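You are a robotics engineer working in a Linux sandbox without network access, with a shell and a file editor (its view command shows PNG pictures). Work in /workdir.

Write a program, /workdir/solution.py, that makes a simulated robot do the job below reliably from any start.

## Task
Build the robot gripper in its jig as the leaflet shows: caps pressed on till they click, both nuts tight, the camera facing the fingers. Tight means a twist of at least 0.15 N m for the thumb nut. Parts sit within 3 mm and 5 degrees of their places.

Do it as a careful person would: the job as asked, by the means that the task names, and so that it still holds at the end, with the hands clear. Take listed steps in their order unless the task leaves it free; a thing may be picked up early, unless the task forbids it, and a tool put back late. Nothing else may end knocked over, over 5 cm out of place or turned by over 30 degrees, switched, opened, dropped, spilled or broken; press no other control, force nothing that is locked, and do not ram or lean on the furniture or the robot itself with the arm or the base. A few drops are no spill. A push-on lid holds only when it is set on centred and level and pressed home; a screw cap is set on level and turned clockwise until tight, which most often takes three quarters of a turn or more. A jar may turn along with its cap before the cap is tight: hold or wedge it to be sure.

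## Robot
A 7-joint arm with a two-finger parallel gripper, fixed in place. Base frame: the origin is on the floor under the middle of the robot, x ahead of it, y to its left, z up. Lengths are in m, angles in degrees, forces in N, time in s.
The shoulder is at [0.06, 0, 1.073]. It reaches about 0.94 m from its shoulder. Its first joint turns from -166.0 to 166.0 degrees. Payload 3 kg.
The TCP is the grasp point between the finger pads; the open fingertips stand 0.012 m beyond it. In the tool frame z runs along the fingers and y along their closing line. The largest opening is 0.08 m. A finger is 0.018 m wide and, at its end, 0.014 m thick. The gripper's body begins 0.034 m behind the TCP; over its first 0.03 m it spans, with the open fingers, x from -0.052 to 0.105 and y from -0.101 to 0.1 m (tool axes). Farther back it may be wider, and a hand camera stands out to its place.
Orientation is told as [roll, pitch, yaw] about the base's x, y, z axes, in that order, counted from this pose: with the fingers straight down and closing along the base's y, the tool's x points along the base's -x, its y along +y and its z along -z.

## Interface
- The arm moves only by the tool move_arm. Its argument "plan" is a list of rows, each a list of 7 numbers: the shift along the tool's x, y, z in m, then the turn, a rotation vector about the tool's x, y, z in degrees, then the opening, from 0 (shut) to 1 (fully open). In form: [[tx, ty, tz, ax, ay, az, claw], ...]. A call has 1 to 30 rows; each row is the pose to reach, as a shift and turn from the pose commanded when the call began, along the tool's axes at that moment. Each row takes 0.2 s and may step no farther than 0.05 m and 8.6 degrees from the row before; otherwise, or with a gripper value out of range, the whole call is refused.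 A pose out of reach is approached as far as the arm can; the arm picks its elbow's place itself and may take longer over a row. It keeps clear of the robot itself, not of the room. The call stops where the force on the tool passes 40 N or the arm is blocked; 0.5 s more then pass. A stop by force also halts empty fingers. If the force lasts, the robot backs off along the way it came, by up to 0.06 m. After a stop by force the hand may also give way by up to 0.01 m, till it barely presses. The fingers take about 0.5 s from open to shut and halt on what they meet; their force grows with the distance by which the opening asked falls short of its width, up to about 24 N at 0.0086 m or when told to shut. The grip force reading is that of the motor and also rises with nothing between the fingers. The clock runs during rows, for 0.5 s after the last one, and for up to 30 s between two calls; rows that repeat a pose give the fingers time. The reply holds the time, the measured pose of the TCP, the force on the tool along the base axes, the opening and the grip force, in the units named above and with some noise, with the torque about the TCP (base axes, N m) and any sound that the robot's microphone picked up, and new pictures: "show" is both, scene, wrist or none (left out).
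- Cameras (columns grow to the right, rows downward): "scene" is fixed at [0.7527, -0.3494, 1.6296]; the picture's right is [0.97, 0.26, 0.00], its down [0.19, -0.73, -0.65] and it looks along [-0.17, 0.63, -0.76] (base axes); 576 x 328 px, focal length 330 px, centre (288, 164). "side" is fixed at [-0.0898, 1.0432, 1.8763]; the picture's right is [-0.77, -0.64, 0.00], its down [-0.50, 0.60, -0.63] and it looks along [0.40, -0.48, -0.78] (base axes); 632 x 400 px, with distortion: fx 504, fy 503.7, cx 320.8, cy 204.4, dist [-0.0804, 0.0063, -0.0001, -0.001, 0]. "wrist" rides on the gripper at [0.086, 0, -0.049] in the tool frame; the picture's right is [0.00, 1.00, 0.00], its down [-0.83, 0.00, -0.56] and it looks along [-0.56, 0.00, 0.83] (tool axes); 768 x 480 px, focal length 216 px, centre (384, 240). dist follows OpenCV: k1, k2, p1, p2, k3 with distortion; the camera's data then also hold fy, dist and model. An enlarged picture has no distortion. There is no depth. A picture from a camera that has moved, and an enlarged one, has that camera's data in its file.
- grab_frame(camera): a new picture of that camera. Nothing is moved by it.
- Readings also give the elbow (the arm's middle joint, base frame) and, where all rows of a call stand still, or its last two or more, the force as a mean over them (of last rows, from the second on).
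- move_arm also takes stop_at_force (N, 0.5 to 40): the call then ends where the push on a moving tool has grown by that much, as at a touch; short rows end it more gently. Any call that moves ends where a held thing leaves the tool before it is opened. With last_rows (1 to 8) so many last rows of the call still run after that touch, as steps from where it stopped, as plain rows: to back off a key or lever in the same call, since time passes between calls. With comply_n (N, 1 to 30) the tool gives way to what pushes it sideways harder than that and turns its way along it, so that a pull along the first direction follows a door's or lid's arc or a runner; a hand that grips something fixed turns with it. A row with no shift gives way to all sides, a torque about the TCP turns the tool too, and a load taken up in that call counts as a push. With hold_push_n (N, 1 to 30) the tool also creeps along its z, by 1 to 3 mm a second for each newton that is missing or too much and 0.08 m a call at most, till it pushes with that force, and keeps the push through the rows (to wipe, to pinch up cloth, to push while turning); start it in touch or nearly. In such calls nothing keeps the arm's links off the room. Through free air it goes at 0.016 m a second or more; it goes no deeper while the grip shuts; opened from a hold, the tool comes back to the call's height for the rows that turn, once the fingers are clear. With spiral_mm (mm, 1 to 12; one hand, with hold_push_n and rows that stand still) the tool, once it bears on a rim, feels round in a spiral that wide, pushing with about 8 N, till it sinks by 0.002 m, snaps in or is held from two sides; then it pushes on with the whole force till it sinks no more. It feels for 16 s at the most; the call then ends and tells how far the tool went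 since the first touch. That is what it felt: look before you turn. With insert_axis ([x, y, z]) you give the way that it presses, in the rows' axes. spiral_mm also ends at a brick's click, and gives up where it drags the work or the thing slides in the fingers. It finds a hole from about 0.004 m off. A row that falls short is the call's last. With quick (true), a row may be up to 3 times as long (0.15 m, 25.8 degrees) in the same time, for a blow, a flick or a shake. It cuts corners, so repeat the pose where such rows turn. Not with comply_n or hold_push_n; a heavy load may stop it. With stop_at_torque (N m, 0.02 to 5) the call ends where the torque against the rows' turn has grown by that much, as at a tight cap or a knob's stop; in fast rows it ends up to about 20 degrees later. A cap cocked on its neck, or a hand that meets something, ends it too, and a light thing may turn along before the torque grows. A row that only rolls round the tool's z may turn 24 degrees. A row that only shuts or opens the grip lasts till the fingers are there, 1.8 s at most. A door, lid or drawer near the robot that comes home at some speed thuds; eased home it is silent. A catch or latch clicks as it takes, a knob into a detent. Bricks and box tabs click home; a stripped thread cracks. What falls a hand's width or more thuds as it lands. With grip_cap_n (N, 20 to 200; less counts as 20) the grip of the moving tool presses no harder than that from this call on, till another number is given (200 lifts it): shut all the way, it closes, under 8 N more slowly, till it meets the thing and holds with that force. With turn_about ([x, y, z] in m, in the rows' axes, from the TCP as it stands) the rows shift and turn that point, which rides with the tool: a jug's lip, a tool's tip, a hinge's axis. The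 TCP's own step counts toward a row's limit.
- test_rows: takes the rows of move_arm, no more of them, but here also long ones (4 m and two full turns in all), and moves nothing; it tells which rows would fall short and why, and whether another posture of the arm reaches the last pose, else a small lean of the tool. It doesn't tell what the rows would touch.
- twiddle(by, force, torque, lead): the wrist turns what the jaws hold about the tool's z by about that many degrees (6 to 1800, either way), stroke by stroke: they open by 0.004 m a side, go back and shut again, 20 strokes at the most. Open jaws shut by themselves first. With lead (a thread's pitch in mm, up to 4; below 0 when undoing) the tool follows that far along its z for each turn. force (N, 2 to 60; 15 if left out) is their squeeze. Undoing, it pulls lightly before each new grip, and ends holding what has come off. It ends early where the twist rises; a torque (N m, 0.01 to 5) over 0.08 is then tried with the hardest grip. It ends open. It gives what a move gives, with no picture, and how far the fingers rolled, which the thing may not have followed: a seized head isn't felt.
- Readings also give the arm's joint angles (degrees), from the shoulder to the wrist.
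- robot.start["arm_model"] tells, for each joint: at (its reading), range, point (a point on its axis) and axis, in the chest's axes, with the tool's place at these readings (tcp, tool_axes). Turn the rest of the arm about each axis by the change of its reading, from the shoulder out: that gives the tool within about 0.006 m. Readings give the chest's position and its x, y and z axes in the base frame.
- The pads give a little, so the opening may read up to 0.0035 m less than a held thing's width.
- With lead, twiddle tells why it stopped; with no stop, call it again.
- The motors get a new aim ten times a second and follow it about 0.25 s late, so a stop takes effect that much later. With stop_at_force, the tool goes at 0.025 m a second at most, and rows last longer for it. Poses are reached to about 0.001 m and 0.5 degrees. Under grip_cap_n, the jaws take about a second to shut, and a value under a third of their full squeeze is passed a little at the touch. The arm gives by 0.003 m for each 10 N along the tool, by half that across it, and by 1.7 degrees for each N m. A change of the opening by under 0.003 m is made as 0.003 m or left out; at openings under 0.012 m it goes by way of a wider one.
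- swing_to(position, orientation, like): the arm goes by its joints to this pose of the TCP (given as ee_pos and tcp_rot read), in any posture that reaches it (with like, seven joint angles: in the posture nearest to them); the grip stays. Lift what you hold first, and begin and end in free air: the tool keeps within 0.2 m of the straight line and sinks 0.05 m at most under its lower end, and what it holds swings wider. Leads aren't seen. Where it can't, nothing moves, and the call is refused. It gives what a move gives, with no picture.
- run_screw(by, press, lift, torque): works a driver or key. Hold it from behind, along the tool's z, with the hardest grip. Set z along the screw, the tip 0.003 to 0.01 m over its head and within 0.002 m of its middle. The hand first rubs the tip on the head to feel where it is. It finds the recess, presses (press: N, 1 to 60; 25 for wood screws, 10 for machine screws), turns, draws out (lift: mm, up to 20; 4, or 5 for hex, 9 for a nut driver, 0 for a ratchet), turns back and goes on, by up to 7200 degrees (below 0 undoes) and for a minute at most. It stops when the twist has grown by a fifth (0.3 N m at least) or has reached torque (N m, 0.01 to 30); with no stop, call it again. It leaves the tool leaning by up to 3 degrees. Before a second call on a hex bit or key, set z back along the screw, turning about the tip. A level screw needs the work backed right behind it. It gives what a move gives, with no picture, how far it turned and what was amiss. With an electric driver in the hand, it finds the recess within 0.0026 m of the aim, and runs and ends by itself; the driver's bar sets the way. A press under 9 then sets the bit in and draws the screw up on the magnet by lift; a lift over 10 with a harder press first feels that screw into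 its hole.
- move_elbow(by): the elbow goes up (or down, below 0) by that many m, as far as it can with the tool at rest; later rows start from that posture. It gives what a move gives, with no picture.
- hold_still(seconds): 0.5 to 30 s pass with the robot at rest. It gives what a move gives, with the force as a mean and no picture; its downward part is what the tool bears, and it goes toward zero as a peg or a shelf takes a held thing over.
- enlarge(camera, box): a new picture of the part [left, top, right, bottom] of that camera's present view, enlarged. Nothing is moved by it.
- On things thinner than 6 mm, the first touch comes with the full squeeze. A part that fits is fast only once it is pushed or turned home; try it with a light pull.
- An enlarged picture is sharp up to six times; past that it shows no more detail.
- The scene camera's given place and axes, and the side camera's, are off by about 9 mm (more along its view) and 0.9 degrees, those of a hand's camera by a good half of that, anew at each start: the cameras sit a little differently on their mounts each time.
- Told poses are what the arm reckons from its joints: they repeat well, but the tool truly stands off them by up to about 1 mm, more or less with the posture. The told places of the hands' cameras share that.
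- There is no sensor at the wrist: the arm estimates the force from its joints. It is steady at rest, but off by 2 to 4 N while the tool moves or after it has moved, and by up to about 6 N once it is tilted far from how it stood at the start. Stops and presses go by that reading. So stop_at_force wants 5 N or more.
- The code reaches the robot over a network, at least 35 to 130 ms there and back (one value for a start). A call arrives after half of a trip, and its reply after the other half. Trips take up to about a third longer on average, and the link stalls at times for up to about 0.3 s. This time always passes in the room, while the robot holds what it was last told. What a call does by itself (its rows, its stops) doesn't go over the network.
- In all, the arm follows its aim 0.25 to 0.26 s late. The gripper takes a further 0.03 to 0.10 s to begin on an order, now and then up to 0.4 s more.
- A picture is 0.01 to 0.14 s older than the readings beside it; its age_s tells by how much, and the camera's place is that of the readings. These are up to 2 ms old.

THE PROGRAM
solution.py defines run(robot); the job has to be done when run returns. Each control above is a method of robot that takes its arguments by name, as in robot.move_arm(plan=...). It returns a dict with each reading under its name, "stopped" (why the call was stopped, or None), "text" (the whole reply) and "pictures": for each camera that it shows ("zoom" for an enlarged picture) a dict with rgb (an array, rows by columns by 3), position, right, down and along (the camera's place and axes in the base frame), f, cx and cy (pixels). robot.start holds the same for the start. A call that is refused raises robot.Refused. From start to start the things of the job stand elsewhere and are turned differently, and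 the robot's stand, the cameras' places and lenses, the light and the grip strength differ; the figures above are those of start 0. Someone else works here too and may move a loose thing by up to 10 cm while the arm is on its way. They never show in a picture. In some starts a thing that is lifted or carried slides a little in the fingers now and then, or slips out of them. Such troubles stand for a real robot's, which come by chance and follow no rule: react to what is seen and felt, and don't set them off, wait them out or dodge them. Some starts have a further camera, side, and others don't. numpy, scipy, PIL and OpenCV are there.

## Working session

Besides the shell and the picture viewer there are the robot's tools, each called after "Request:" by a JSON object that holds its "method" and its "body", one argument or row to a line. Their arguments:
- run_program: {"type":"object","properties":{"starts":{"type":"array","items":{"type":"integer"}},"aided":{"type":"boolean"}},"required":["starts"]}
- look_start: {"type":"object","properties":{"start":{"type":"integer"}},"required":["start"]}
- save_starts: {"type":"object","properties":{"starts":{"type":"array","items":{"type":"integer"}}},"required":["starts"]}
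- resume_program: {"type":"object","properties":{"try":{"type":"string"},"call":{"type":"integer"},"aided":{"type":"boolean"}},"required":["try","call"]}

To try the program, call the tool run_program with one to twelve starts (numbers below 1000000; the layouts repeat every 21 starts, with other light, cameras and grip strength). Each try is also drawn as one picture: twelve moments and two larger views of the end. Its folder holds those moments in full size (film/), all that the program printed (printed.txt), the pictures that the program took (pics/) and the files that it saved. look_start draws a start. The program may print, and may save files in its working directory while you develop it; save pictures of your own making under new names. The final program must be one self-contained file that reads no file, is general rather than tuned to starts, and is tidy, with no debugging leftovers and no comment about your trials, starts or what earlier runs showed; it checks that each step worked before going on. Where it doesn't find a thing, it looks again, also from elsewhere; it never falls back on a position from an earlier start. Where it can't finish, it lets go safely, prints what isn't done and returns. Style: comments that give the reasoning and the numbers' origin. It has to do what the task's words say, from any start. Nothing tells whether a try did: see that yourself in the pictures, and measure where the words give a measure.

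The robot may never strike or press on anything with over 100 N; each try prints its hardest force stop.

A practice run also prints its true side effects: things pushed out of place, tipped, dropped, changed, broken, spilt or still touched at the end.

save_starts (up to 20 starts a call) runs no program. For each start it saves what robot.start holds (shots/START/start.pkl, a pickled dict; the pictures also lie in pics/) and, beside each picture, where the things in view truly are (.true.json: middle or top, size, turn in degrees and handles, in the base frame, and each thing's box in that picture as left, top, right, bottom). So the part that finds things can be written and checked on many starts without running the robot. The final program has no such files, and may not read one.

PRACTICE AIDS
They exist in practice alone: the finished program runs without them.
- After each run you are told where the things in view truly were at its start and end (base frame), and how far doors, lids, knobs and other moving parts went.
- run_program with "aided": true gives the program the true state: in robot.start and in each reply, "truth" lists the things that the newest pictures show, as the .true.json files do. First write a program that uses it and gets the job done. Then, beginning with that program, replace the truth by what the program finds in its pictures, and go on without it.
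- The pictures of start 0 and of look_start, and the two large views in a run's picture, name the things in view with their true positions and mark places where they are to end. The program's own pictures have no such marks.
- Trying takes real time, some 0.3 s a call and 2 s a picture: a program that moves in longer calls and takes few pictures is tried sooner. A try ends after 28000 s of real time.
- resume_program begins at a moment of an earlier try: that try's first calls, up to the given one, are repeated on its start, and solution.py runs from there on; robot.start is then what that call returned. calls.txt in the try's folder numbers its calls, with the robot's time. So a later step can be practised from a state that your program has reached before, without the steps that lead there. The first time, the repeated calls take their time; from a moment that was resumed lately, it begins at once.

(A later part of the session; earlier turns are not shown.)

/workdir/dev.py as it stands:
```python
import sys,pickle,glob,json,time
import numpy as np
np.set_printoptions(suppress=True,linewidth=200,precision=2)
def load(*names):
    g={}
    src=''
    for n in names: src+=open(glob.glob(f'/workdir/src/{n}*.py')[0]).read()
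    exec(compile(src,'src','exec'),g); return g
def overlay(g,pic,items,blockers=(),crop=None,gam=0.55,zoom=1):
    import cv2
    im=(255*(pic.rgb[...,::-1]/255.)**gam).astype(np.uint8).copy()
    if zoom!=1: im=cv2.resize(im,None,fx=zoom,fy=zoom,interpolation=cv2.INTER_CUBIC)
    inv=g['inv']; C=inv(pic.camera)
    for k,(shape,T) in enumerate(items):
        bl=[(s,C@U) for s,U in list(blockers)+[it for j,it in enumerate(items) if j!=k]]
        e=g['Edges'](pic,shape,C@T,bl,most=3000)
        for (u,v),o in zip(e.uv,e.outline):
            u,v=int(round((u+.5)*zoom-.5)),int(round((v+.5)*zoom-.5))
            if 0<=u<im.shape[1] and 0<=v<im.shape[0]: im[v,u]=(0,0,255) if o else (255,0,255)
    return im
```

```bash
cd /workdir && cat > t44.py <<'E'
"""true end poses of run 039 (mm, degrees, as printed) in the frame's axes"""
import numpy as np
R={
20:"394 478 796 -45;391 464 774 -45;398 457 798 -45;396 525 802 86;465 511 802 6;438 584 807 -44;477 598 812 136;441 480 802 5;426 550 802 86;499 524 807 -45;512 562 812 -45;408 492 819 -46;422 505 835 -45",
63:"535 337 796 -45;532 323 774 -45;540 316 798 135;537 384 802 85;567 408 802 85;579 443 807 -44;654 421 812 -45;582 339 802 5;607 370 802 5;640 382 807 -45;618 457 812 136;549 351 819 -45;563 364 835 -46",
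64:"429 443 796 -45;427 429 774 -45;434 422 798 -44;431 490 802 85;461 514 802 85;474 549 807 -44;550 526 812 -46;476 445 802 6;501 475 802 5;535 488 807 -46;512 563 812 136;443 457 819 -45;457 470 835 -45",
65:"464 407 796 -45;462 393 774 -45;469 386 798 -45;467 454 802 85;536 440 802 5;509 514 807 -43;547 529 812 137;511 410 802 5;497 479 802 86;570 452 807 -47;585 491 812 -47;479 421 819 -45;492 434 835 -46",
66:"464 408 796 -45;462 394 774 -45;468 387 798 136;466 454 802 85;497 479 802 85;509 514 807 -44;547 528 812 136;511 410 802 5;536 440 802 5;570 453 807 -46;585 491 812 -46;479 421 819 -45;492 435 835 -45",
67:"394 407 796 -45;391 394 774 -45;398 387 798 -46;396 454 802 85;426 479 802 85;439 513 807 -44;513 492 812 -45;440 410 802 6;465 440 802 6;499 453 807 -45;477 527 812 136;408 422 819 -46;422 435 835 -46",
68:"535 337 796 -45;533 323 774 -45;540 316 798 -134;537 384 802 85;607 369 802 4;581 442 807 -45;619 456 812 135;582 339 802 5;567 409 802 84;641 381 807 -47;656 420 812 -47;549 351 819 -45;562 364 835 -45",
69:"429 443 796 -45;427 429 774 -45;433 422 798 -45;431 489 802 85;501 475 802 5;474 548 807 -44;550 526 812 -47;476 445 802 5;462 514 802 85;535 488 807 -47;513 562 812 136;443 457 819 -46;457 470 835 -46",
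70:"358 443 796 -45;356 429 774 -45;363 422 798 -43;361 490 802 85;391 514 802 85;404 549 807 -44;479 526 812 -46;405 445 802 6;430 475 802 6;464 488 807 -46;442 562 812 136;373 457 819 -45;385 470 835 -45",
71:"566 -90 796 -90;555 -98 774 -90;555 -108 798 90;601 -59 802 40;640 -62 802 40;673 -47 807 -89;710 -64 812 91;601 -122 802 -40;640 -118 802 -40;673 -132 807 -89;709 -114 812 -89;587 -90 819 -90;605 -90 835 -90"}
# frame's box middle is at y=(44.9-81.6)/2; seats from the model
from dev import *
g=load('00','10','20','30','40','50','55','57')
seats=[]
for s in g['STEPS']:
    c=s.kind.shape.corners; seats.append((s,g['apply'](s.seat,(c.min(0)+c.max(0))/2)))
for k,v in R.items():
    P=np.array([r.split() for r in v.split(';')],float); J=g['pose'](*P[0,:2],735,P[0,3])@g['pose'](0,-seats[0][1][1])
    out=[]
    for p in P:
        q=g['apply'](g['inv'](J),p[:3]); s,m=min(seats,key=lambda sm:np.linalg.norm(sm[1]-q))
        out.append((np.linalg.norm(m-q),abs(g['wrap'](p[3]-P[0,3]-g['yaw_of'](s.seat),s.kind.period or 1)),s.name))
    a=max(out); b=max(out,key=lambda o:o[1]); print(k,'worst %.1f mm (%s), %.0f deg (%s)'%(a[0],a[2],b[1],b[2]), np.round([o[0] for o in out],1))
E
python t44.py
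```

```text
20 worst 2.1 mm (left pad), 1 deg (left gear link) [0.1 0.9 0.5 0.8 1.1 1.7 2.1 0.7 1.  1.4 1.8 0.7 1.1]
63 worst 2.1 mm (left pad), 1 deg (left finger) [0.1 0.9 0.5 0.8 0.9 1.7 1.4 0.7 1.1 1.2 2.1 0.7 1.1]
64 worst 2.7 mm (right pad), 1 deg (pinion) [0.1 1.  0.5 0.8 0.9 1.1 2.7 0.7 1.  1.1 2.1 0.7 1.1]
65 worst 3.5 mm (left pad), 2 deg (left finger) [0.1 1.  0.5 1.2 1.1 1.7 3.5 1.2 1.1 1.1 2.3 1.2 1.1]
66 worst 2.7 mm (right pad), 1 deg (pinion) [0.1 1.  0.5 1.  1.1 1.1 2.1 0.7 1.  1.1 2.7 1.6 1.1]
67 worst 2.1 mm (left pad), 1 deg (pinion) [0.1 1.2 1.1 0.8 1.  1.1 1.4 1.4 1.1 1.4 2.1 1.2 1.5]
68 worst 2.7 mm (right pad), 2 deg (right finger) [0.1 1.  0.5 0.8 1.  1.4 1.4 0.7 1.  1.7 2.7 0.7 0.6]
69 worst 2.7 mm (right pad), 2 deg (right pad) [0.1 1.  0.5 1.  1.  1.2 2.7 0.7 1.1 1.1 1.4 0.7 1.1]
70 worst 2.7 mm (right pad), 2 deg (pinion) [0.1 1.  0.5 1.2 1.1 1.3 2.7 0.7 1.  1.1 1.4 1.2 0.6]
71 worst 2.0 mm (left pad), 1 deg (left finger) [0.1 1.  0.7 1.  1.  1.1 2.  0.9 1.  1.2 1.7 1.4 0.9]
```

```bash
cd /workdir && cat t44.py && python t44.py 2>&1 | tail -40
```

```text
"""true end poses of run 039 (mm, degrees, as printed) in the frame's axes"""
import numpy as np
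R={
20:"394 478 796 -45;391 464 774 -45;398 457 798 -45;396 525 802 86;465 511 802 6;438 584 807 -44;477 598 812 136;441 480 802 5;426 550 802 86;499 524 807 -45;512 562 812 -45;408 492 819 -46;422 505 835 -45",
63:"535 337 796 -45;532 323 774 -45;540 316 798 135;537 384 802 85;567 408 802 85;579 443 807 -44;654 421 812 -45;582 339 802 5;607 370 802 5;640 382 807 -45;618 457 812 136;549 351 819 -45;563 364 835 -46",
64:"429 443 796 -45;427 429 774 -45;434 422 798 -44;431 490 802 85;461 514 802 85;474 549 807 -44;550 526 812 -46;476 445 802 6;501 475 802 5;535 488 807 -46;512 563 812 136;443 457 819 -45;457 470 835 -45",
65:"464 407 796 -45;462 393 774 -45;469 386 798 -45;467 454 802 85;536 440 802 5;509 514 807 -43;547 529 812 137;511 410 802 5;497 479 802 86;570 452 807 -47;585 491 812 -47;479 421 819 -45;492 434 835 -46",
66:"464 408 796 -45;462 394 774 -45;468 387 798 136;466 454 802 85;497 479 802 85;509 514 807 -44;547 528 812 136;511 410 802 5;536 440 802 5;570 453 807 -46;585 491 812 -46;479 421 819 -45;492 435 835 -45",
67:"394 407 796 -45;391 394 774 -45;398 387 798 -46;396 454 802 85;426 479 802 85;439 513 807 -44;513 492 812 -45;440 410 802 6;465 440 802 6;499 453 807 -45;477 527 812 136;408 422 819 -46;422 435 835 -46",
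68:"535 337 796 -45;533 323 774 -45;540 316 798 -134;537 384 802 85;607 369 802 4;581 442 807 -45;619 456 812 135;582 339 802 5;567 409 802 84;641 381 807 -47;656 420 812 -47;549 351 819 -45;562 364 835 -45",
69:"429 443 796 -45;427 429 774 -45;433 422 798 -45;431 489 802 85;501 475 802 5;474 548 807 -44;550 526 812 -47;476 445 802 5;462 514 802 85;535 488 807 -47;513 562 812 136;443 457 819 -46;457 470 835 -46",
70:"358 443 796 -45;356 429 774 -45;363 422 798 -43;361 490 802 85;391 514 802 85;404 549 807 -44;479 526 812 -46;405 445 802 6;430 475 802 6;464 488 807 -46;442 562 812 136;373 457 819 -45;385 470 835 -45",
71:"566 -90 796 -90;555 -98 774 -90;555 -108 798 90;601 -59 802 40;640 -62 802 40;673 -47 807 -89;710 -64 812 91;601 -122 802 -40;640 -118 802 -40;673 -132 807 -89;709 -114 812 -89;587 -90 819 -90;605 -90 835 -90"}
# frame's box middle is at y=(44.9-81.6)/2; seats from the model
from dev import *
g=load('00','10','20','30','40','50','55','57')
seats=[]
for s in g['STEPS']:
    c=s.kind.shape.corners; seats.append((s,g['apply'](s.seat,(c.min(0)+c.max(0))/2)))
for k,v in R.items():
    P=np.array([r.split() for r in v.split(';')],float); J=g['pose'](*P[0,:2],735,P[0,3])@g['pose'](0,-seats[0][1][1])
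    out=[]
    for p in P:
        q=g['apply'](g['inv'](J),p[:3]); s,m=min(seats,key=lambda sm:np.linalg.norm(sm[1]-q))
        out.append((np.linalg.norm(m-q),abs(g['wrap'](p[3]-P[0,3]-g['yaw_of'](s.seat),s.kind.period or 1)),s.name))
    a=max(out); b=max(out,key=lambda o:o[1]); print(k,'worst %.1f mm (%s), %.0f deg (%s)'%(a[0],a[2],b[1],b[2]), np.round([o[0] for o in out],1))
20 worst 2.1 mm (left pad), 1 deg (left gear link) [0.1 0.9 0.5 0.8 1.1 1.7 2.1 0.7 1.  1.4 1.8 0.7 1.1]
63 worst 2.1 mm (left pad), 1 deg (left finger) [0.1 0.9 0.5 0.8 0.9 1.7 1.4 0.7 1.1 1.2 2.1 0.7 1.1]
64 worst 2.7 mm (right pad), 1 deg (pinion) [0.1 1.  0.5 0.8 0.9 1.1 2.7 0.7 1.  1.1 2.1 0.7 1.1]
65 worst 3.5 mm (left pad), 2 deg (left finger) [0.1 1.  0.5 1.2 1.1 1.7 3.5 1.2 1.1 1.1 2.3 1.2 1.1]
66 worst 2.7 mm (right pad), 1 deg (pinion) [0.1 1.  0.5 1.  1.1 1.1 2.1 0.7 1.  1.1 2.7 1.6 1.1]
67 worst 2.1 mm (left pad), 1 deg (pinion) [0.1 1.2 1.1 0.8 1.  1.1 1.4 1.4 1.1 1.4 2.1 1.2 1.5]
68 worst 2.7 mm (right pad), 2 deg (right finger) [0.1 1.  0.5 0.8 1.  1.4 1.4 0.7 1.  1.7 2.7 0.7 0.6]
69 worst 2.7 mm (right pad), 2 deg (right pad) [0.1 1.  0.5 1.  1.  1.2 2.7 0.7 1.1 1.1 1.4 0.7 1.1]
70 worst 2.7 mm (right pad), 2 deg (pinion) [0.1 1.  0.5 1.2 1.1 1.3 2.7 0.7 1.  1.1 1.4 1.2 0.6]
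71 worst 2.0 mm (left pad), 1 deg (left finger) [0.1 1.  0.7 1.  1.  1.1 2.  0.9 1.  1.2 1.7 1.4 0.9]
```

```bash
cd /workdir && grep -n "def centre" -A48 src/85_build.py
```

```text
111:    def centre(self, place):
112-        """Draws a finger, which has some 3 degrees of play on its pins, to its place by the pad that is now in it."""
113-        off = place[:3, 3] - (self.arm.T @ self.held)[:3, 3]
114-        if np.linalg.norm(off[:2]) > 1.2:
115-            self.arm.feel(shifted(self.arm.T, *off[:2]), 1, 8)
116-
117-    def upright_over(self, seat, height):
118-        """The tool's pose on a seat's axis with the fingertips so high over it, turned as it is now."""
119-        return tool_pose(*seat[:2, 3], seat[2, 3] + height + TIP, yaw_of(self.arm.T @ DOWN))
120-
121-    def press(self, seat, opening):
122-        """Presses a cap on, which takes about 20 N, if need be again with the shut fingertips. True if it clicks."""
123-        arm = self.arm
124-        arm.clicked = False
125-        arm.feel(shifted(arm.T, z=-10), 0.7, 26)
126-        self.let_go(opening)
127-        for force in (28, 34, 38):
128-            if not arm.clicked:
129-                arm.grip(0)
130-                arm.feel(self.upright_over(seat, 0), 0.8, force)
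131-                arm.go(self.upright_over(seat, 20), 4)
132-        return arm.clicked
133-
134-    def tighten(self, seat, opening):
135-        """Screws a nut down its six turns. True once it has twice stood a twist well over the 0.15 N m asked."""
136-        arm, hold = self.arm, self.grasp.hold
137-        wound, turned, stood = arm.joints[6], 0, 0
138-        for _ in range(10):                  # a call makes about three turns
139-            if not turned:                   # let go, the nut settles level on its stud
140-                arm.grip(opening)
141-                arm.feel(self.upright_over(seat, hold.middle[2] - hold.depth + 5), 1, TOUCH)
142-                arm.grip(0)
143-                arm.feel(shifted(arm.T, z=-1.5), 1, TOUCH)
144-            turned += arm.screw(1800, torque=0.25)
145-            stood = stood + 1 if "torque asked for" in arm.stopped else 0
146-            if stood == 2 and turned < 1000:             # it binds too soon, so it is cocked and has to come off
147-                arm.screw(-turned - 180)
148-                arm.feel(shifted(arm.T, z=-10), 1, TOUCH)
149-                turned = stood = 0
150-            if stood == 2 or turned > 5000:
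151-                break
152-        self.kind = None
153-        arm.grip(hold.width + 10)
154-        clear = shifted(arm.T, z=25)
155-        arm.follow([shifted(arm.T, z=z) for z in range(5, 26, 5)]
156-                   + [clear @ pose(yaw=yaw) for yaw in np.linspace(0, wound - arm.joints[6], 16)])      # unwinds
157-        return stood == 2
158-
159-    def check(self, step):
```

```bash
cd /workdir && cat >> t44.py <<'EOF'
print('signed offsets (frame axes)')
acc={}
for k,v in R.items():
    P=np.array([r.split() for r in v.split(';')],float); J=g['pose'](*P[0,:2],735,P[0,3])@g['pose'](0,-seats[0][1][1])
    for p in P:
        q=g['apply'](g['inv'](J),p[:3]); s,m=min(seats,key=lambda sm:np.linalg.norm(sm[1]-q))
        acc.setdefault(s.name,[m,[]])[1].append([*(q-m),g['wrap'](p[3]-P[0,3]-g['yaw_of'](s.seat),s.kind.period or 1)])
for n,(m,a) in acc.items():
    a=np.array(a); print('%-18s'%n,np.round(m,1),'mean',np.round(a.mean(0),1),'sd',np.round(a.std(0),1))
for n in ('left pad','right pad','left finger','right finger'):
    print(n); print(np.round(np.array(acc[n][1]).T,1))
EOF
python t44.py | tail -36; grep -n "STEPS" -B1 -A32 src/57_kinds.py | sed -n 1,70p
```

```text
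70 worst 2.7 mm (right pad), 2 deg (pinion) [0.1 1.  0.5 1.2 1.1 1.3 2.7 0.7 1.  1.1 1.4 1.2 0.6]
71 worst 2.0 mm (left pad), 1 deg (left finger) [0.1 1.  0.7 1.  1.  1.1 2.  0.9 1.  1.2 1.7 1.4 0.9]
signed offsets (frame axes)
frame              [  0.  -18.3  60.9] mean [-0.  -0.   0.1  0. ] sd [0. 0. 0. 0.]
servo              [  8.  -30.   38.2] mean [0.2 0.2 0.8 0. ] sd [0.5 0.3 0.  0. ]
pinion             [ 18.  -30.   62.8] mean [-0.   0.2  0.1  0.4] sd [0.5 0.4 0.  0.8]
left gear link     [-31.5  16.1  66.3] mean [0.1 0.2 0.7 0.1] sd [0.4 0.5 0.  0.3]
right guide link   [27.7 55.  66.3] mean [0.2 0.3 0.7 0.2] sd [0.6 0.3 0.  0.6]
left finger        [-42.7  88.3  71. ] mean [-0.4  0.   1.   1. ] sd [0.7 0.5 0.  0.4]
left pad           [-24.5 125.6  75.7] mean [-1.3 -0.3  1.3  1. ] sd [0.8 0.4 0.  0.4]
right gear link    [31.6 16.2 66.3] mean [0.  0.2 0.7 0.3] sd [0.5 0.2 0.  0.5]
left guide link    [-27.7  55.   66.3] mean [0.  0.1 0.7 0.1] sd [0.6 0.4 0.  0.5]
right finger       [42.7 88.3 71. ] mean [ 0.1 -0.   1.  -0.8] sd [0.7 0.3 0.  1. ]
right pad          [ 24.5 125.6  75.7] mean [ 1.2  0.   1.3 -0.8] sd [1.3 0.6 0.  1. ]
cover              [ 0.   1.4 83.3] mean [ 0.2  0.3  0.7 -0.3] sd [0.6 0.4 0.  0.5]
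camera             [ 0.  19.9 99.4] mean [ 0.4  0.6  0.5 -0.4] sd [0.3 0.4 0.  0.5]
left pad
[[-1.6 -1.6 -1.6 -3.  -1.6 -1.6 -0.2 -0.2 -0.2 -1.5]
 [-0.4 -0.4 -0.4  1.  -0.4 -0.4 -0.4 -0.4 -0.4  0. ]
 [ 1.3  1.3  1.3  1.3  1.3  1.3  1.3  1.3  1.3  1.3]
 [ 1.   1.   1.   2.   1.   1.   0.   1.   1.   1. ]]
right pad
[[-0.5  0.2  2.3  1.6  2.3 -0.5  2.3  2.3  2.3 -0.5]
 [-1.1 -0.4  0.3  1.   0.3  0.3  0.3  0.3  0.3 -1. ]
 [ 1.3  1.3  1.3  1.3  1.3  1.3  1.3  1.3  1.3  1.3]
 [ 0.   0.  -1.  -2.  -1.   0.  -2.  -2.  -1.   1. ]]
left finger
[[-1.2 -1.2 -0.5 -1.2 -0.5 -0.5  0.9  0.2  0.2 -0.3]
 [-0.6 -0.6  0.1  0.8  0.1  0.1  0.1 -0.6  0.8  0.3]
 [ 1.   1.   1.   1.   1.   1.   1.   1.   1.   1. ]
 [ 1.   1.   1.   2.   1.   1.   0.   1.   1.   1. ]]
right finger
[[-0.9 -0.2  0.5  0.5  0.5 -0.9  1.2  0.5  0.5 -0.7]
 [ 0.1 -0.6  0.1  0.1  0.1  0.1 -0.6  0.1  0.1  0.3]
 [ 1.   1.   1.   1.   1.   1.   1.   1.   1.   1. ]
 [ 0.   0.  -1.  -2.  -1.   0.  -2.  -2.  -1.   1. ]]
113-
114:STEPS = leaflet()
115-
116-
```

```bash
cd /workdir && ls runs/039*/ | head -30; ls runs | tail -14; sed -n 1,110p src/85_build.py
```

```text
runs/039_start20/:
calls.txt
film
film.png
pics
printed.txt
solution.py

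runs/039_start63/:
calls.txt
film
film.png
pics
printed.txt
solution.py

runs/039_start64/:
calls.txt
film
film.png
pics
printed.txt
solution.py

runs/039_start65/:
calls.txt
film
film.png
pics
printed.txt
038_start58
038_start59
038_start60
038_start61
039_start20
039_start63
039_start64
039_start65
039_start66
039_start67
039_start68
039_start69
039_start70
039_start71
# ---------------------------------------------------------------- building the gripper

def sits(kind, T, seat):
    """Is a part at pose T in its seat? The limits stay inside the task's 3 mm and 5 degrees."""
    off = inv(seat) @ T
    if np.linalg.norm(apply(off, kind.middle) - kind.middle) > 2.5:
        return False
    if not kind.period:                      # a pin or stud keeps it straight; a picture tells its tilt only roughly
        return tilt_of(off) < 10
    return tilt_of(off) < 4.5 and abs(wrap(yaw_of(off), kind.period)) < 4.5


class Builder(Hand):
    """Fetches each part in the leaflet's order, sets it in its seat and checks it."""

    fast = False                             # did the last cap click, or the last nut stand its twist?

    def build(self):
        bench = self.bench
        bench.set_up()
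        bench.find_fixtures()
        for picture in bench.survey():
            bench.review(picture)
        for step in STEPS:
            self.do(step)

    def do(self, step):
        bench, self.doubt = self.bench, 0.0
        for attempt in range(16):
            part = (attempt < 6 and self.shut_in()) or self.next_part(step)
            try:
                if not self.pick(part):
                    self.doubt += 1.0
                elif part.kind is not step.kind or self.grasp.turn is None or not self.insert(step):
                    self.put_down()
                elif self.check(step):
                    if step.catch and not self.fast:
                        raise GiveUp(f"the {step.name} is in its place but can't be made fast")
                    bench.built.append(step)
                    bench.forget(*(other for other in bench.loose if other.kind not in bench.needed()))
                    return
            except Lost:
                self.recover()
        raise GiveUp(f"the {step.name} couldn't be fitted")

    def shut_in(self):
        """A part that is to be moved now, since the growing gripper would leave no room to take it in its turn."""
        bench = self.bench
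        for part in bench.loose:
            if part.score > SURE and np.linalg.norm(middle_of(part) - bench.jig[:3, 3]) < 280:
                before = STEPS[:max(k for k, step in enumerate(STEPS) if step.kind is part.kind)]
                now, then = (self.choose(part, bench.things(least=np.inf, steps=steps)) for steps in (None, before))
                if not then or now and then.cost > max(now.cost + 2, 7) + self.doubt:
                    first = self.first_for(part)
                    if first:
                        return first
        return None

    def next_part(self, step):
        """The nearest part for a step that can be got at, or else a part that lies in the way of one."""
        bench, seat = self.bench, (self.bench.jig @ step.seat)[:3, 3]
        for last in (False, True):
            parts = sorted((part for part in bench.loose if part.kind is step.kind),
                           key=lambda part: (part.score < SURE, np.linalg.norm(middle_of(part) - seat)))
            first = next(filter(self.choose, parts), None) or next(filter(None, map(self.first_for, parts)), None)
            if first:
                return first
            bench.forget(*parts)
            if last or not bench.search(step.kind):
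                raise GiveUp(f"no {step.kind.name} " + ("can be got hold of" if parts else "was found"))

    def insert(self, step):
        """True once the held part is in its seat and let go; False if it is still held and has to be taken anew."""
        arm, bench, kind, grasp = self.arm, self.bench, self.kind, self.grasp
        planned, relief = bench.jig @ step.seat @ grasp.turn, Relief(bench.jig, bench.things())
        for attempt in range(4):
            picture = self.carry(shifted(planned, z=step.entry + 18)) and self.look_at_held(
                apply(planned, kind.shape.corners), around(apply(planned, grasp.hold.middle), 25))
            tool = inv(self.held) if self.slid(inv(grasp.tool)) else grasp.tool
            room = roomiest(relief, planned @ tool, grasp.hold.width, step.slide + 1)
            if not picture or not room or tilt_of(planned @ tool @ DOWN) > (7 if step.catch else 12):
                return False
            seen = bench.measure(picture, [(kind.shape, arm.T @ self.held)])
            seat = seat_among(step, seen) @ grasp.turn
            if self.lower(step, seat, max(room[2], step.catch), attempt > 0):
                break
            arm.feel(shifted(seat, z=step.entry + 6) @ inv(self.held), 3, 15)
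            self.still_held()
        else:
            return False
        if step.catch:
            self.fast = (self.press if kind is CAP else self.tighten)(seat, room[1])
        else:
            if kind is PAD:
                self.centre(seen[None] @ step.seat)
            self.let_go(room[1])
        arm.go(shifted(arm.T, z=apply(seat, grasp.hold.middle)[2] + 58 - arm.T[2, 3]), 10)
        return True

    def lower(self, step, seat, gap, feel_round):
        """Lowers the held part to `gap` mm over its seat. False if it stands on something higher up."""
        arm, home = self.arm, seat @ inv(self.held)
        for height, stride, force in ((step.entry + 9, 2, TOUCH), (step.entry + 2.5, 2, TOUCH), (gap - 1, 1.2, 8)):
            arm.feel(shifted(home, z=height), stride, force)
            self.still_held()
        if feel_round and arm.T[2, 3] - home[2, 3] > gap + 2.5:
            arm.follow([arm.T] * 3, hold_push_n=8, spiral_mm=3)
            self.still_held()
        return arm.T[2, 3] - home[2, 3] < gap + 2.5
```

```bash
cd /workdir && ls shots | head -3; f=$(ls shots/0/pics/*scene*.true.json 2>/dev/null || ls shots/*/pics/*.true.json | head -1); python - <<EOF
import json
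d=json.load(open("$f"))
print(type(d), len(d))
for t in (d if isinstance(d,list) else d.get('things',d)):
    print(json.dumps(t)[:260])
EOF
tail -30 runs/039_start65/printed.txt | cut -c1-400
```

```text
0
1
10
<class 'dict'> 2
{"name": "gripper frame", "centre": [0.326, 0.527, 0.764], "size": [0.102, 0.127, 0.059], "yaw": -72.0, "tilt": 0, "foot_top_z": [0.735, 0.794], "box": [219, 105, 253, 133]}
{"name": "servo", "centre": [0.586, 0.575, 0.76], "size": [0.052, 0.02, 0.05], "yaw": 7.0, "tilt": 0, "foot_top_z": [0.735, 0.785], "box": [298, 118, 312, 129]}
{"name": "pinion", "centre": [0.504, 0.673, 0.744], "size": [0.028, 0.028, 0.019], "yaw": -120.0, "tilt": 0, "foot_top_z": [0.735, 0.754], "box": [287, 103, 294, 110]}
{"name": "gear link", "centre": [0.423, 0.38, 0.748], "size": [0.082, 0.039, 0.027], "yaw": 31.0, "tilt": 0, "foot_top_z": [0.735, 0.762], "box": [237, 148, 259, 161]}
{"name": "guide link", "centre": [0.457, 0.607, 0.748], "size": [0.069, 0.014, 0.027], "yaw": -2.0, "tilt": 0, "foot_top_z": [0.735, 0.762], "box": [266, 110, 283, 119]}
{"name": "finger", "centre": [0.394, 0.757, 0.743], "size": [0.037, 0.108, 0.017], "yaw": -176.0, "tilt": 0, "foot_top_z": [0.735, 0.752], "box": [263, 82, 277, 99]}
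{"name": "finger pad", "centre": [0.734, 0.253, 0.745], "size": [0.016, 0.032, 0.02], "yaw": 159.0, "tilt": 0, "foot_top_z": [0.735, 0.755], "box": [324, 197, 333, 207]}
{"name": "gear link", "centre": [0.511, 0.177, 0.748], "size": [0.082, 0.04, 0.027], "yaw": 47.0, "tilt": 0, "foot_top_z": [0.735, 0.762], "box": [241, 197, 265, 215]}
{"name": "guide link", "centre": [0.496, 0.519, 0.748], "size": [0.069, 0.014, 0.027], "yaw": 71.0, "tilt": 0, "foot_top_z": [0.735, 0.762], "box": [272, 123, 284, 139]}
{"name": "finger", "centre": [0.7, 0.323, 0.743], "size": [0.037, 0.108, 0.017], "yaw": -74.0, "tilt": 0, "foot_top_z": [0.735, 0.752], "box": [305, 176, 338, 189]}
{"name": "finger pad", "centre": [0.774, 0.402, 0.745], "size": [0.016, 0.032, 0.02], "yaw": 140.0, "tilt": 0, "foot_top_z": [0.735, 0.755], "box": [343, 165, 352, 174]}
{"name": "cover", "centre": [0.668, 0.181, 0.745], "size": [0.102, 0.087, 0.02], "yaw": -53.0, "tilt": 0, "foot_top_z": [0.735, 0.755], "box": [284, 204, 318, 234]}
{"name": "wrist camera", "centre": [0.202, 0.664, 0.753], "size": [0.03, 0.024, 0.036], "yaw": -116.0, "tilt": 0, "foot_top_z": [0.735, 0.771], "box": [215, 88, 223, 98]}
{"name": "pin cap", "centre": [0.481, 0.23, 0.741], "size": [0.016, 0.016, 0.012], "yaw": 2.0, "tilt": 0, "foot_top_z": [0.735, 0.747]}
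{"name": "pin cap", "centre": [0.899, 0.234, 0.741], "size": [0.016, 0.016, 0.012], "yaw": 32.0, "tilt": 0, "foot_top_z": [0.735, 0.747], "box": [377, 215, 383, 222]}
{"name": "pin cap", "centre": [0.809, 0.344, 0.741], "size": [0.016, 0.016, 0.012], "yaw": 49.0, "tilt": 0, "foot_top_z": [0.735, 0.747]}
The gripper is built.
```

```bash
cd /workdir && sed -n 60,114p src/57_kinds.py; sed -n 159,200p src/85_build.py; grep -n "def let_go" -A22 src/80_job.py
```

```text
GUIDE = link_kind("guide link", "green")
ORANGE_FINGER, BLUE_FINGER = finger_kind("orange", -1), finger_kind("blue", 1)
CAP = Kind("cap", cap_shape(), "black", 0, [((0, 0, 6), 3.8, ANY_WAY, 16)])
PAD = Kind("pad", pad_shape(), "red", 360,
           [((-5.6, 0, 15), 3.5, ALONG_X, 16.2), ((-10, 0, 15), 3.5, ALONG_Y, 31.9, 1),
            ((-5.6, 0, 11), 7, ALONG_X, 16.2, 2), ((-10, 0, 11), 4, ALONG_Y, 31.9, 3), ((0, 0, 13), 3, ALONG_Y, 18, 3)])
COVER = Kind("cover", cover_shape(), "black", 360,
             [((0, 17, 13), 4.8, ALONG_X, 25.6), ((0, 17, 13), 4.8, ALONG_Y, 17.7, 0.5)])
NUT = Kind("nut", nut_shape(), "yellow", 0, [((0, 0, 8.8), 4.2, ANY_WAY, 21.6)])
CAMERA = Kind("camera", camera_shape(), "teal", 360,
              [((0, 0, 24), 7, ALONG_X, 29.9), ((0, 2.9, 24), 7, ALONG_Y, 23.8, 1.5)], [180])


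class Step:
    """A part and its seat in the jig's axes.

    entry: how far above its seat it may first touch something. hosts: two of its points, each with the step whose
    part carries it (None: the jig). slide: how far above its seat it may be let go, being guided by then.
    catch: how far above its seat it stops until it is pressed or screwed down.
    """

    def __init__(self, name, kind, seat, entry, hosts, slide=0.0, catch=0.0):
        self.name, self.kind, self.seat, self.entry = name, kind, seat, entry
        self.hosts, self.slide, self.catch = hosts, slide, catch


def on(host):
    return [((0, 0, 0), host), ((20, 0, 0), host)]


def leaflet():
    """The steps in the leaflet's order. Its last step has the nuts and the camera: the nuts need the room first."""
    frame = Step("frame", FRAME, pose(z=31.4), 9.4, on(None), 3)
    servo = Step("servo", SERVO, frame.seat @ pose(8, -30, -18.2), 26.5, on(frame), 8)
    pinion = Step("pinion", PINION, servo.seat @ pose(10, 0, 40.3), 9.8, on(servo), 2)
    gears, guides, fingers, caps, pads = [], [], [], [], []
    for side, word, gear_kind, kind in ((1, "right", ORANGE_LINK, ORANGE_FINGER), (-1, "left", BLUE_LINK, BLUE_FINGER)):
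        gear, guide = (Step(f"{word} {name} link", link, pose(side * x, y, 52.8, 90 - side * (90 - LINK_ANGLE)), 27.6,
                            [((0, 0, 0), frame), ((LINK, 0, 0), None)], 3)
                       for name, link, (x, y) in (("gear", gear_kind, GEAR_PIVOT), ("guide", GUIDE, GUIDE_PIVOT)))
        finger = Step(f"{word} finger", kind, pose(*apply(gear.seat, (LINK, 0, 9.75))), 17.3,
                      [((0, 0, 0), gear), ((-8 * side, 34, 0), guide)], 3)
        gears, guides, fingers = gears + [gear], guides + [guide], fingers + [finger]
        caps += [Step(f"cap of the {link.name}", CAP, link.seat @ pose(LINK, 0, 20), 7, on(link), catch=1.7)
                 for link in (gear, guide)]
        pads += [Step(f"{word} pad", PAD, finger.seat @ pose(-side * SLOT[0], SLOT[1], 3.2, 90 - 90 * side), 13.9,
                      on(finger), 5)]
    cover = Step("cover", COVER, frame.seat @ pose(z=42), 17, on(frame), 2)
    nuts = [Step(f"{word} nut", NUT, cover.seat @ pose(side * STUD[0], STUD[1], 5.9), 11.1, on(frame), catch=5.4)
            for side, word in ((1, "right"), (-1, "left"))]
    camera = Step("camera", CAMERA, cover.seat @ pose(0, 17, 8), 11.9, on(cover))
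    return [frame, servo, pinion, *gears, *guides, *fingers, *caps, *pads, cover, *nuts, camera]


STEPS = leaflet()
    def check(self, step):
        """Looks whether a part sits in its seat. If it doesn't, it is noted where it lies, as a loose part."""
        arm, bench, kind = self.arm, self.bench, step.kind
        nominal = bench.jig @ step.seat
        picture = arm.look(np.r_[apply(nominal, kind.shape.corners), around(apply(nominal, kind.middle), 40)])
        seat = seat_among(step, bench.measure(picture, [(kind.shape, nominal)]))
        view, middle, blockers = inv(picture.camera), apply(seat, kind.middle), picture.blockers(bench.things())
        sights = [(picture, kind.shape, lambda x: view @ about(middle, twist(x)) @ seat, blockers)]
        fit = max((Fit(sights, [1, 1, 4, 2, 2, 3 * bool(kind.period)], start=[0, 0, z, 0, 0, 0])
                   for z in range(0, 13, 3)), key=lambda fit: fit.count)
        T = about(middle, twist(fit.x)) @ seat
        if fit.support > FOUND and sits(kind, T, seat):
            return True
        part = bench.inspect(kind, middle, [seat, T])
        if part and sits(kind, part.T, seat):
            bench.forget(part)
            return True
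        if not part and fit.support > 0.45 and sits(kind, T, seat):      # faint, but where it was felt to go home
            return True
        if not part:
            bench.search(kind, middle)
        return False

    def withdraw(self):
        """Leaves the bench with empty jaws, well above the work."""
        arm = self.arm
        if self.kind:
            try:
                self.put_down()
            except (GiveUp, Lost):
                arm.feel(shifted(arm.T, z=TABLE - arm.T[2, 3]), 4, TOUCH)
                arm.grip(arm.width + 8)
        arm.go(shifted(arm.T, z=max(TABLE + 320 - arm.T[2, 3], 0)), 15)


def run(robot):
    builder = Builder(robot)
    try:
        builder.build()
    except (GiveUp, robot.Refused) as reason:
        print("Stopped:", reason)
    builder.withdraw()
174:    def let_go(self, opening, tip_over=False):
175-        """Opens the jaws and draws them back. tip_over: the upper finger of a rolled hand first pushes the part on."""
176-        arm = self.arm
177-        top = apply(arm.T @ self.held, self.kind.shape.corners)[:, 2].max()
178-        arm.grip(min(opening, self.grasp.opening))
179-        if tip_over:
180-            arm.feel(shifted(arm.T, *-30 * arm.T[2, 1] * arm.T[:2, 1]) @ pose(z=-4), 1.5, 15)
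181-        arm.feel(arm.T @ pose(z=(top + TIP + 8 - arm.T[2, 3]) / arm.T[2, 2]), 4, 15)
182-        self.kind = None
183-
184-
```

```bash
cd /workdir && f=$(ls shots/0/pics/*scene*.true.json); python - <<EOF
import json
d=json.load(open("$f"))
print(list(d))
for k,v in d.items():
    if k!='things': print(k, str(v)[:600])
for t in d['things'][16:]: print(json.dumps(t)[:400])
EOF
grep -n "LINK_ANGLE\|^SLOT\|GEAR_PIVOT =\|^LINK\b" src/*.py | head; grep -n "def finger_shape" -A22 src/20_shapes.py; grep -n "def pad_shape" -A14 src/20_shapes.py
```

```text
['time_s', 'things']
time_s 0.0
src/20_shapes.py:5:LINK = 55.0                                  # from a link's pivot to its pin
src/20_shapes.py:6:LINK_ANGLE = 50.0                            # the angle at which the jig's cradles hold the right-hand links
src/20_shapes.py:11:SLOT = (23.1, 83.5)                          # the middle of a finger's T-slot, from its first hole
src/20_shapes.py:28:            T = pose(*pivot, 0, LINK_ANGLE) @ pose(53.05)
src/57_kinds.py:97:        gear, guide = (Step(f"{word} {name} link", link, pose(side * x, y, 52.8, 90 - side * (90 - LINK_ANGLE)), 27.6,
76:def finger_shape(colour, side):
77-    """The blue finger (side 1) or its mirror image, the orange one (side -1)."""
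78-    solids = [prism(np.r_[ring(0, 0, 8), ring(8, 34, 8)], 0, 10),
79-              prism(np.r_[ring(8, 34, 8), ring(21.35, 66.4, 8)], 0, 10),
80-              box(13.55, 29.4, 66.4, 100.4, 0, 3), box(13.55, 20.15, 66.4, 100.4, 3, 16.9)]
81-    for end, s in ((66.4, -1), (100.4, 1)):
82-        solids += [box(20.15, 26, end, SLOT[1] + 9.3 * s, 3, 16.9), box(26, 29.4, end, SLOT[1] + 5.3 * s, 3, 16.9)]
83-    holes = [level(ring(side * x, y, 4.7, 8, 22.5), 10) for x, y in ((0, 0), (8, 34))]
84-    return Shape([(colour, mirrored(points, side)) for points in solids], holes)
85-
86-
87-def pad_shape():
88-    """The origin is under the middle of the T-foot; the ribbed red face looks along -x."""
89-    foot = np.r_[box(-2.5, 2.45, -9, 9, 2, 17.9), box(-1.65, 1.6, -7.8, 7.8, 0, 19.9)]
90-    neck = np.r_[box(-6.8, -2.5, -5, 5, 2, 17.9), box(-6.8, -2.5, -4, 4, 0, 19.9)]
91-    ribs = [("red", box(-13.9, -13, y - 1, y + 1, 1.2, 18.7)) for y in np.linspace(-12.45, 12.45, 6)]
92-    return Shape([("red", cushion(box(-11.9, -7.9, -14.85, 14.85, 1.1, 18.8), 1.1)), ("black", neck), ("black", foot)]
93-                 + ribs)
94-
95-
96-def cap_shape():
97-    return Shape([("black", np.r_[rod(0, 0, 7.97, 0, 10.8), level(ring(0, 0, 7.65), 11.55),
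98-                                  level(ring(0, 0, 6.9), 11.9)])], bore(0, 0, 4.3, 0))
87:def pad_shape():
88-    """The origin is under the middle of the T-foot; the ribbed red face looks along -x."""
89-    foot = np.r_[box(-2.5, 2.45, -9, 9, 2, 17.9), box(-1.65, 1.6, -7.8, 7.8, 0, 19.9)]
90-    neck = np.r_[box(-6.8, -2.5, -5, 5, 2, 17.9), box(-6.8, -2.5, -4, 4, 0, 19.9)]
91-    ribs = [("red", box(-13.9, -13, y - 1, y + 1, 1.2, 18.7)) for y in np.linspace(-12.45, 12.45, 6)]
92-    return Shape([("red", cushion(box(-11.9, -7.9, -14.85, 14.85, 1.1, 18.8), 1.1)), ("black", neck), ("black", foot)]
93-                 + ribs)
94-
95-
96-def cap_shape():
97-    return Shape([("black", np.r_[rod(0, 0, 7.97, 0, 10.8), level(ring(0, 0, 7.65), 11.55),
98-                                  level(ring(0, 0, 6.9), 11.9)])], bore(0, 0, 4.3, 0))
99-
100-
101-def cover_shape():
```

```bash
cd /workdir && grep -h -i "centre\|SITS.*pad\|SITS.*finger" runs/034_*/log.txt 2>/dev/null | cut -c1-170 | head -50
```

```text
[205 588]       SITS orange finger True [ 0.47  0.01 -0.13] yaw -0.2 tilt 0.3
[221 626]       SITS blue finger True [-0.42  0.03  0.24] yaw 0.4 tilt 0.7
[329 919] > centre [ 30.2 125.8  66.3   0.1   0. ]
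[329 919] < centre [ 30.2 125.8  66.3   0.1   0. ] -> None cpu 0.0
[333 929]       SITS pad True [-0.17 -0.39  0.31] yaw 0.1 tilt 2.5
[346 976] > centre [-30.5 125.9  66.2 180.    0. ]
[347 980] < centre [-30.5 125.9  66.2 180.    0. ] -> None cpu 0.0
[351 990]       SITS pad True [0.34 0.26 0.48] yaw 0.1 tilt 0.1
[193 522]       SITS orange finger True [ 0.01 -0.02 -0.37] yaw 0.0 tilt 0.6
[209 554]       SITS blue finger True [0.37 0.29 0.29] yaw -0.6 tilt 0.3
[299 810] > centre [ 30.5 125.4  66.8  -0.1   0.1]
[300 814] < centre [ 30.5 125.4  66.8  -0.1   0.1] -> None cpu 0.0
[304 822]       SITS pad True [-0.2  -0.8   0.71] yaw -0.2 tilt 2.8
[316 855] > centre [-30.3 125.6  67.  179.9   0.1]
[317 859] < centre [-30.3 125.6  67.  179.9   0.1] -> None cpu 0.0
[321 867]       SITS pad True [0.42 0.34 0.65] yaw 0.1 tilt 0.2
[181 486]       SITS orange finger True [-0.01  0.04  0.01] yaw -0.3 tilt 0.4
[198 520]       SITS blue finger True [ 0.01  0.34 -0.12] yaw -0.3 tilt 0.3
[312 803] > centre [ 30.1 125.5  66.4   0.2   0. ]
[312 803] < centre [ 30.1 125.5  66.4   0.2   0. ] -> None cpu 0.0
[316 812]       SITS pad True [-0.24 -0.57  0.62] yaw 0.1 tilt 1.9
[328 852] > centre [-30.7 125.9  66.5 180.    0. ]
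[329 857] < centre [-30.7 125.9  66.5 180.    0. ] -> None cpu 0.0
[333 867]       SITS pad True [-0.26  0.92  0.69] yaw -0.2 tilt 1.3
[183 501]       SITS orange finger True [-0.11 -0.04  0.04] yaw -0.1 tilt 0.3
[199 540]       SITS blue finger True [-0.23 -0.32 -0.33] yaw 0.1 tilt 0.8
[281 771] > centre [ 30.3 125.4  66.4   0.1   0. ]
[281 771] < centre [ 30.3 125.4  66.4   0.1   0. ] -> None cpu 0.0
[285 778]       SITS pad True [-0.65 -1.13  1.4 ] yaw 0.3 tilt 0.3
[304 824] > centre [ -30.5  125.5   66.6 -179.8    0.1]
[305 828] < centre [ -30.5  125.5   66.6 -179.8    0.1] -> None cpu 0.0
[309 837]       SITS pad True [-0.15  0.42  0.38] yaw -0.1 tilt 3.0
[206 567]       SITS orange finger True [-0.16 -0.68 -0.51] yaw 0.1 tilt 0.6
[222 605]       SITS blue finger True [0.12 0.45 0.45] yaw -0.1 tilt 0.6
[303 832] > centre [ 30.5 125.4  66.3  -0.    0. ]
[303 832] < centre [ 30.5 125.4  66.3  -0.    0. ] -> None cpu 0.0
[307 841]       SITS pad True [ 0.32 -0.43  0.7 ] yaw -0.1 tilt 0.3
[320 884] > centre [-30.1 125.9  66.4 180.    0. ]
[321 888] < centre [-30.1 125.9  66.4 180.    0. ] -> None cpu 0.0
[325 896]       SITS pad True [-0.17  0.01 -0.08] yaw 0.2 tilt 3.1
[191 501]       SITS orange finger True [-0.15  0.14  0.05] yaw -0.1 tilt 0.2
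[207 539]       SITS blue finger True [0.11 0.43 0.57] yaw -0.2 tilt 0.9
[302 791] > centre [ 29.8 126.   66.1   0.    0. ]
[302 791] < centre [ 29.8 126.   66.1   0.    0. ] -> None cpu 0.0
[306 800]       SITS pad True [ 0.39 -0.49  0.79] yaw 0.1 tilt 0.1
[318 836] > centre [-30.5 125.7  66.  180.    0. ]
[318 836] < centre [-30.5 125.7  66.  180.    0. ] -> None cpu 0.0
[322 846]       SITS pad True [-0.21  0.26  0.33] yaw 0.1 tilt 2.3
[211 589]       SITS orange finger True [ 0.24  0.1  -0.01] yaw -0.0 tilt 0.2
[227 634]       SITS blue finger True [-0.66  0.05  0.3 ] yaw 1.4 tilt 0.8
```

```bash
cd /workdir && grep -n "def measure" -A44 src/70_bench.py; grep -n "def seat_among" -A16 src/*.py; ls runs | grep 034; ls runs/034_start*/ | head -20
```

```text
239:    def measure(self, picture, others):
240-        """The poses of the jig (None) and the built parts as the arm must reckon them from where it now stands.
241-
242-        The arm errs by up to 1 mm with its posture, and each part has some 0.5 mm of play in its seat.
243-        """
244-        view, focus = inv(picture.camera), apply(self.jig, (0, 0, 50))
245-        things = {None: (JIG, self.jig), **{step: (step.kind.shape, self.jig @ step.seat) for step in self.built}}
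246-
247-        def placed(step, x):
248-            T = about(focus, twist(x[:6])) @ things[step][1]
249-            k = 6 + 3 * self.built.index(step) if step else 0
250-            return T @ pose(x[k], x[k + 1], 0, x[k + 2]) if step else T
251-
252-        sights = [(picture, things[step][0], lambda x, step=step: view @ placed(step, x),
253-                   picture.blockers([thing for key, thing in things.items() if key is not step] + others))
254-                  for step in things]
255-        play = [value for step in self.built for value in (0.7, 0.7, 1.5 * bool(step.kind.period))]
256-        spread, reaches = np.array([0.8, 0.8, 0.6, 0.1, 0.1, 0.2] + play), (3.5, 2.5, 1.8, 1.2, 0.7, 0.45)
257-        fit = Fit(sights, spread, reaches)
258-        if fit.support < 0.7:                # it may have settled on the wrong edges, so it starts anew from all sides
259-            spread[:3] = 3
260-            wider = max((Fit(sights, spread, reaches[1:], np.r_[shift, 0 * spread[3:]])
261-                         for shift in itertools.product((-2, 2), repeat=3)), key=lambda fit: fit.merit)
262-            fit = wider if wider.merit > 1.15 * fit.merit else fit
263-        return {step: placed(step, fit.x) for step in things}
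264-
265-
266-def seat_among(step, seen):
267-    """A step's seat, given where its hosts were seen."""
268-    ends = [apply(seen[host] @ (inv(host.seat) if host else np.eye(4)) @ step.seat, point)
269-            for point, host in step.hosts]
270-    nominal = seen[None] @ step.seat
271-    (x, y, _), (dx, dy, _) = apply(inv(nominal), ends[0]), nominal[:3, :3].T @ (ends[1] - ends[0])
272-    due = step.hosts[1][0]
273-    return nominal @ pose(x, y, 0, math.degrees(math.atan2(dy, dx) - math.atan2(due[1], due[0])))
274-
275-
src/70_bench.py:266:def seat_among(step, seen):
src/70_bench.py-267-    """A step's seat, given where its hosts were seen."""
src/70_bench.py-268-    ends = [apply(seen[host] @ (inv(host.seat) if host else np.eye(4)) @ step.seat, point)
src/70_bench.py-269-            for point, host in step.hosts]
src/70_bench.py-270-    nominal = seen[None] @ step.seat
src/70_bench.py-271-    (x, y, _), (dx, dy, _) = apply(inv(nominal), ends[0]), nominal[:3, :3].T @ (ends[1] - ends[0])
src/70_bench.py-272-    due = step.hosts[1][0]
src/70_bench.py-273-    return nominal @ pose(x, y, 0, math.degrees(math.atan2(dy, dx) - math.atan2(due[1], due[0])))
src/70_bench.py-274-
src/70_bench.py-275-
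034_start23
034_start26
034_start27
034_start28
034_start31
034_start32
034_start33
034_start34
034_start36
034_start37
runs/034_start23/:
calls.txt
film
film.png
log.txt
o035_refit.jpg
o038_refit.jpg
o042_look_at_held.jpg
o042_measure.jpg
o049_check.jpg
o049_measure.jpg
o051_refit.jpg
o054_refit.jpg
o059_look_at_held.jpg
o059_measure.jpg
o066_check.jpg
o066_measure.jpg
o069_refit.jpg
o073_refit.jpg
o085_find_pose.jpg
```

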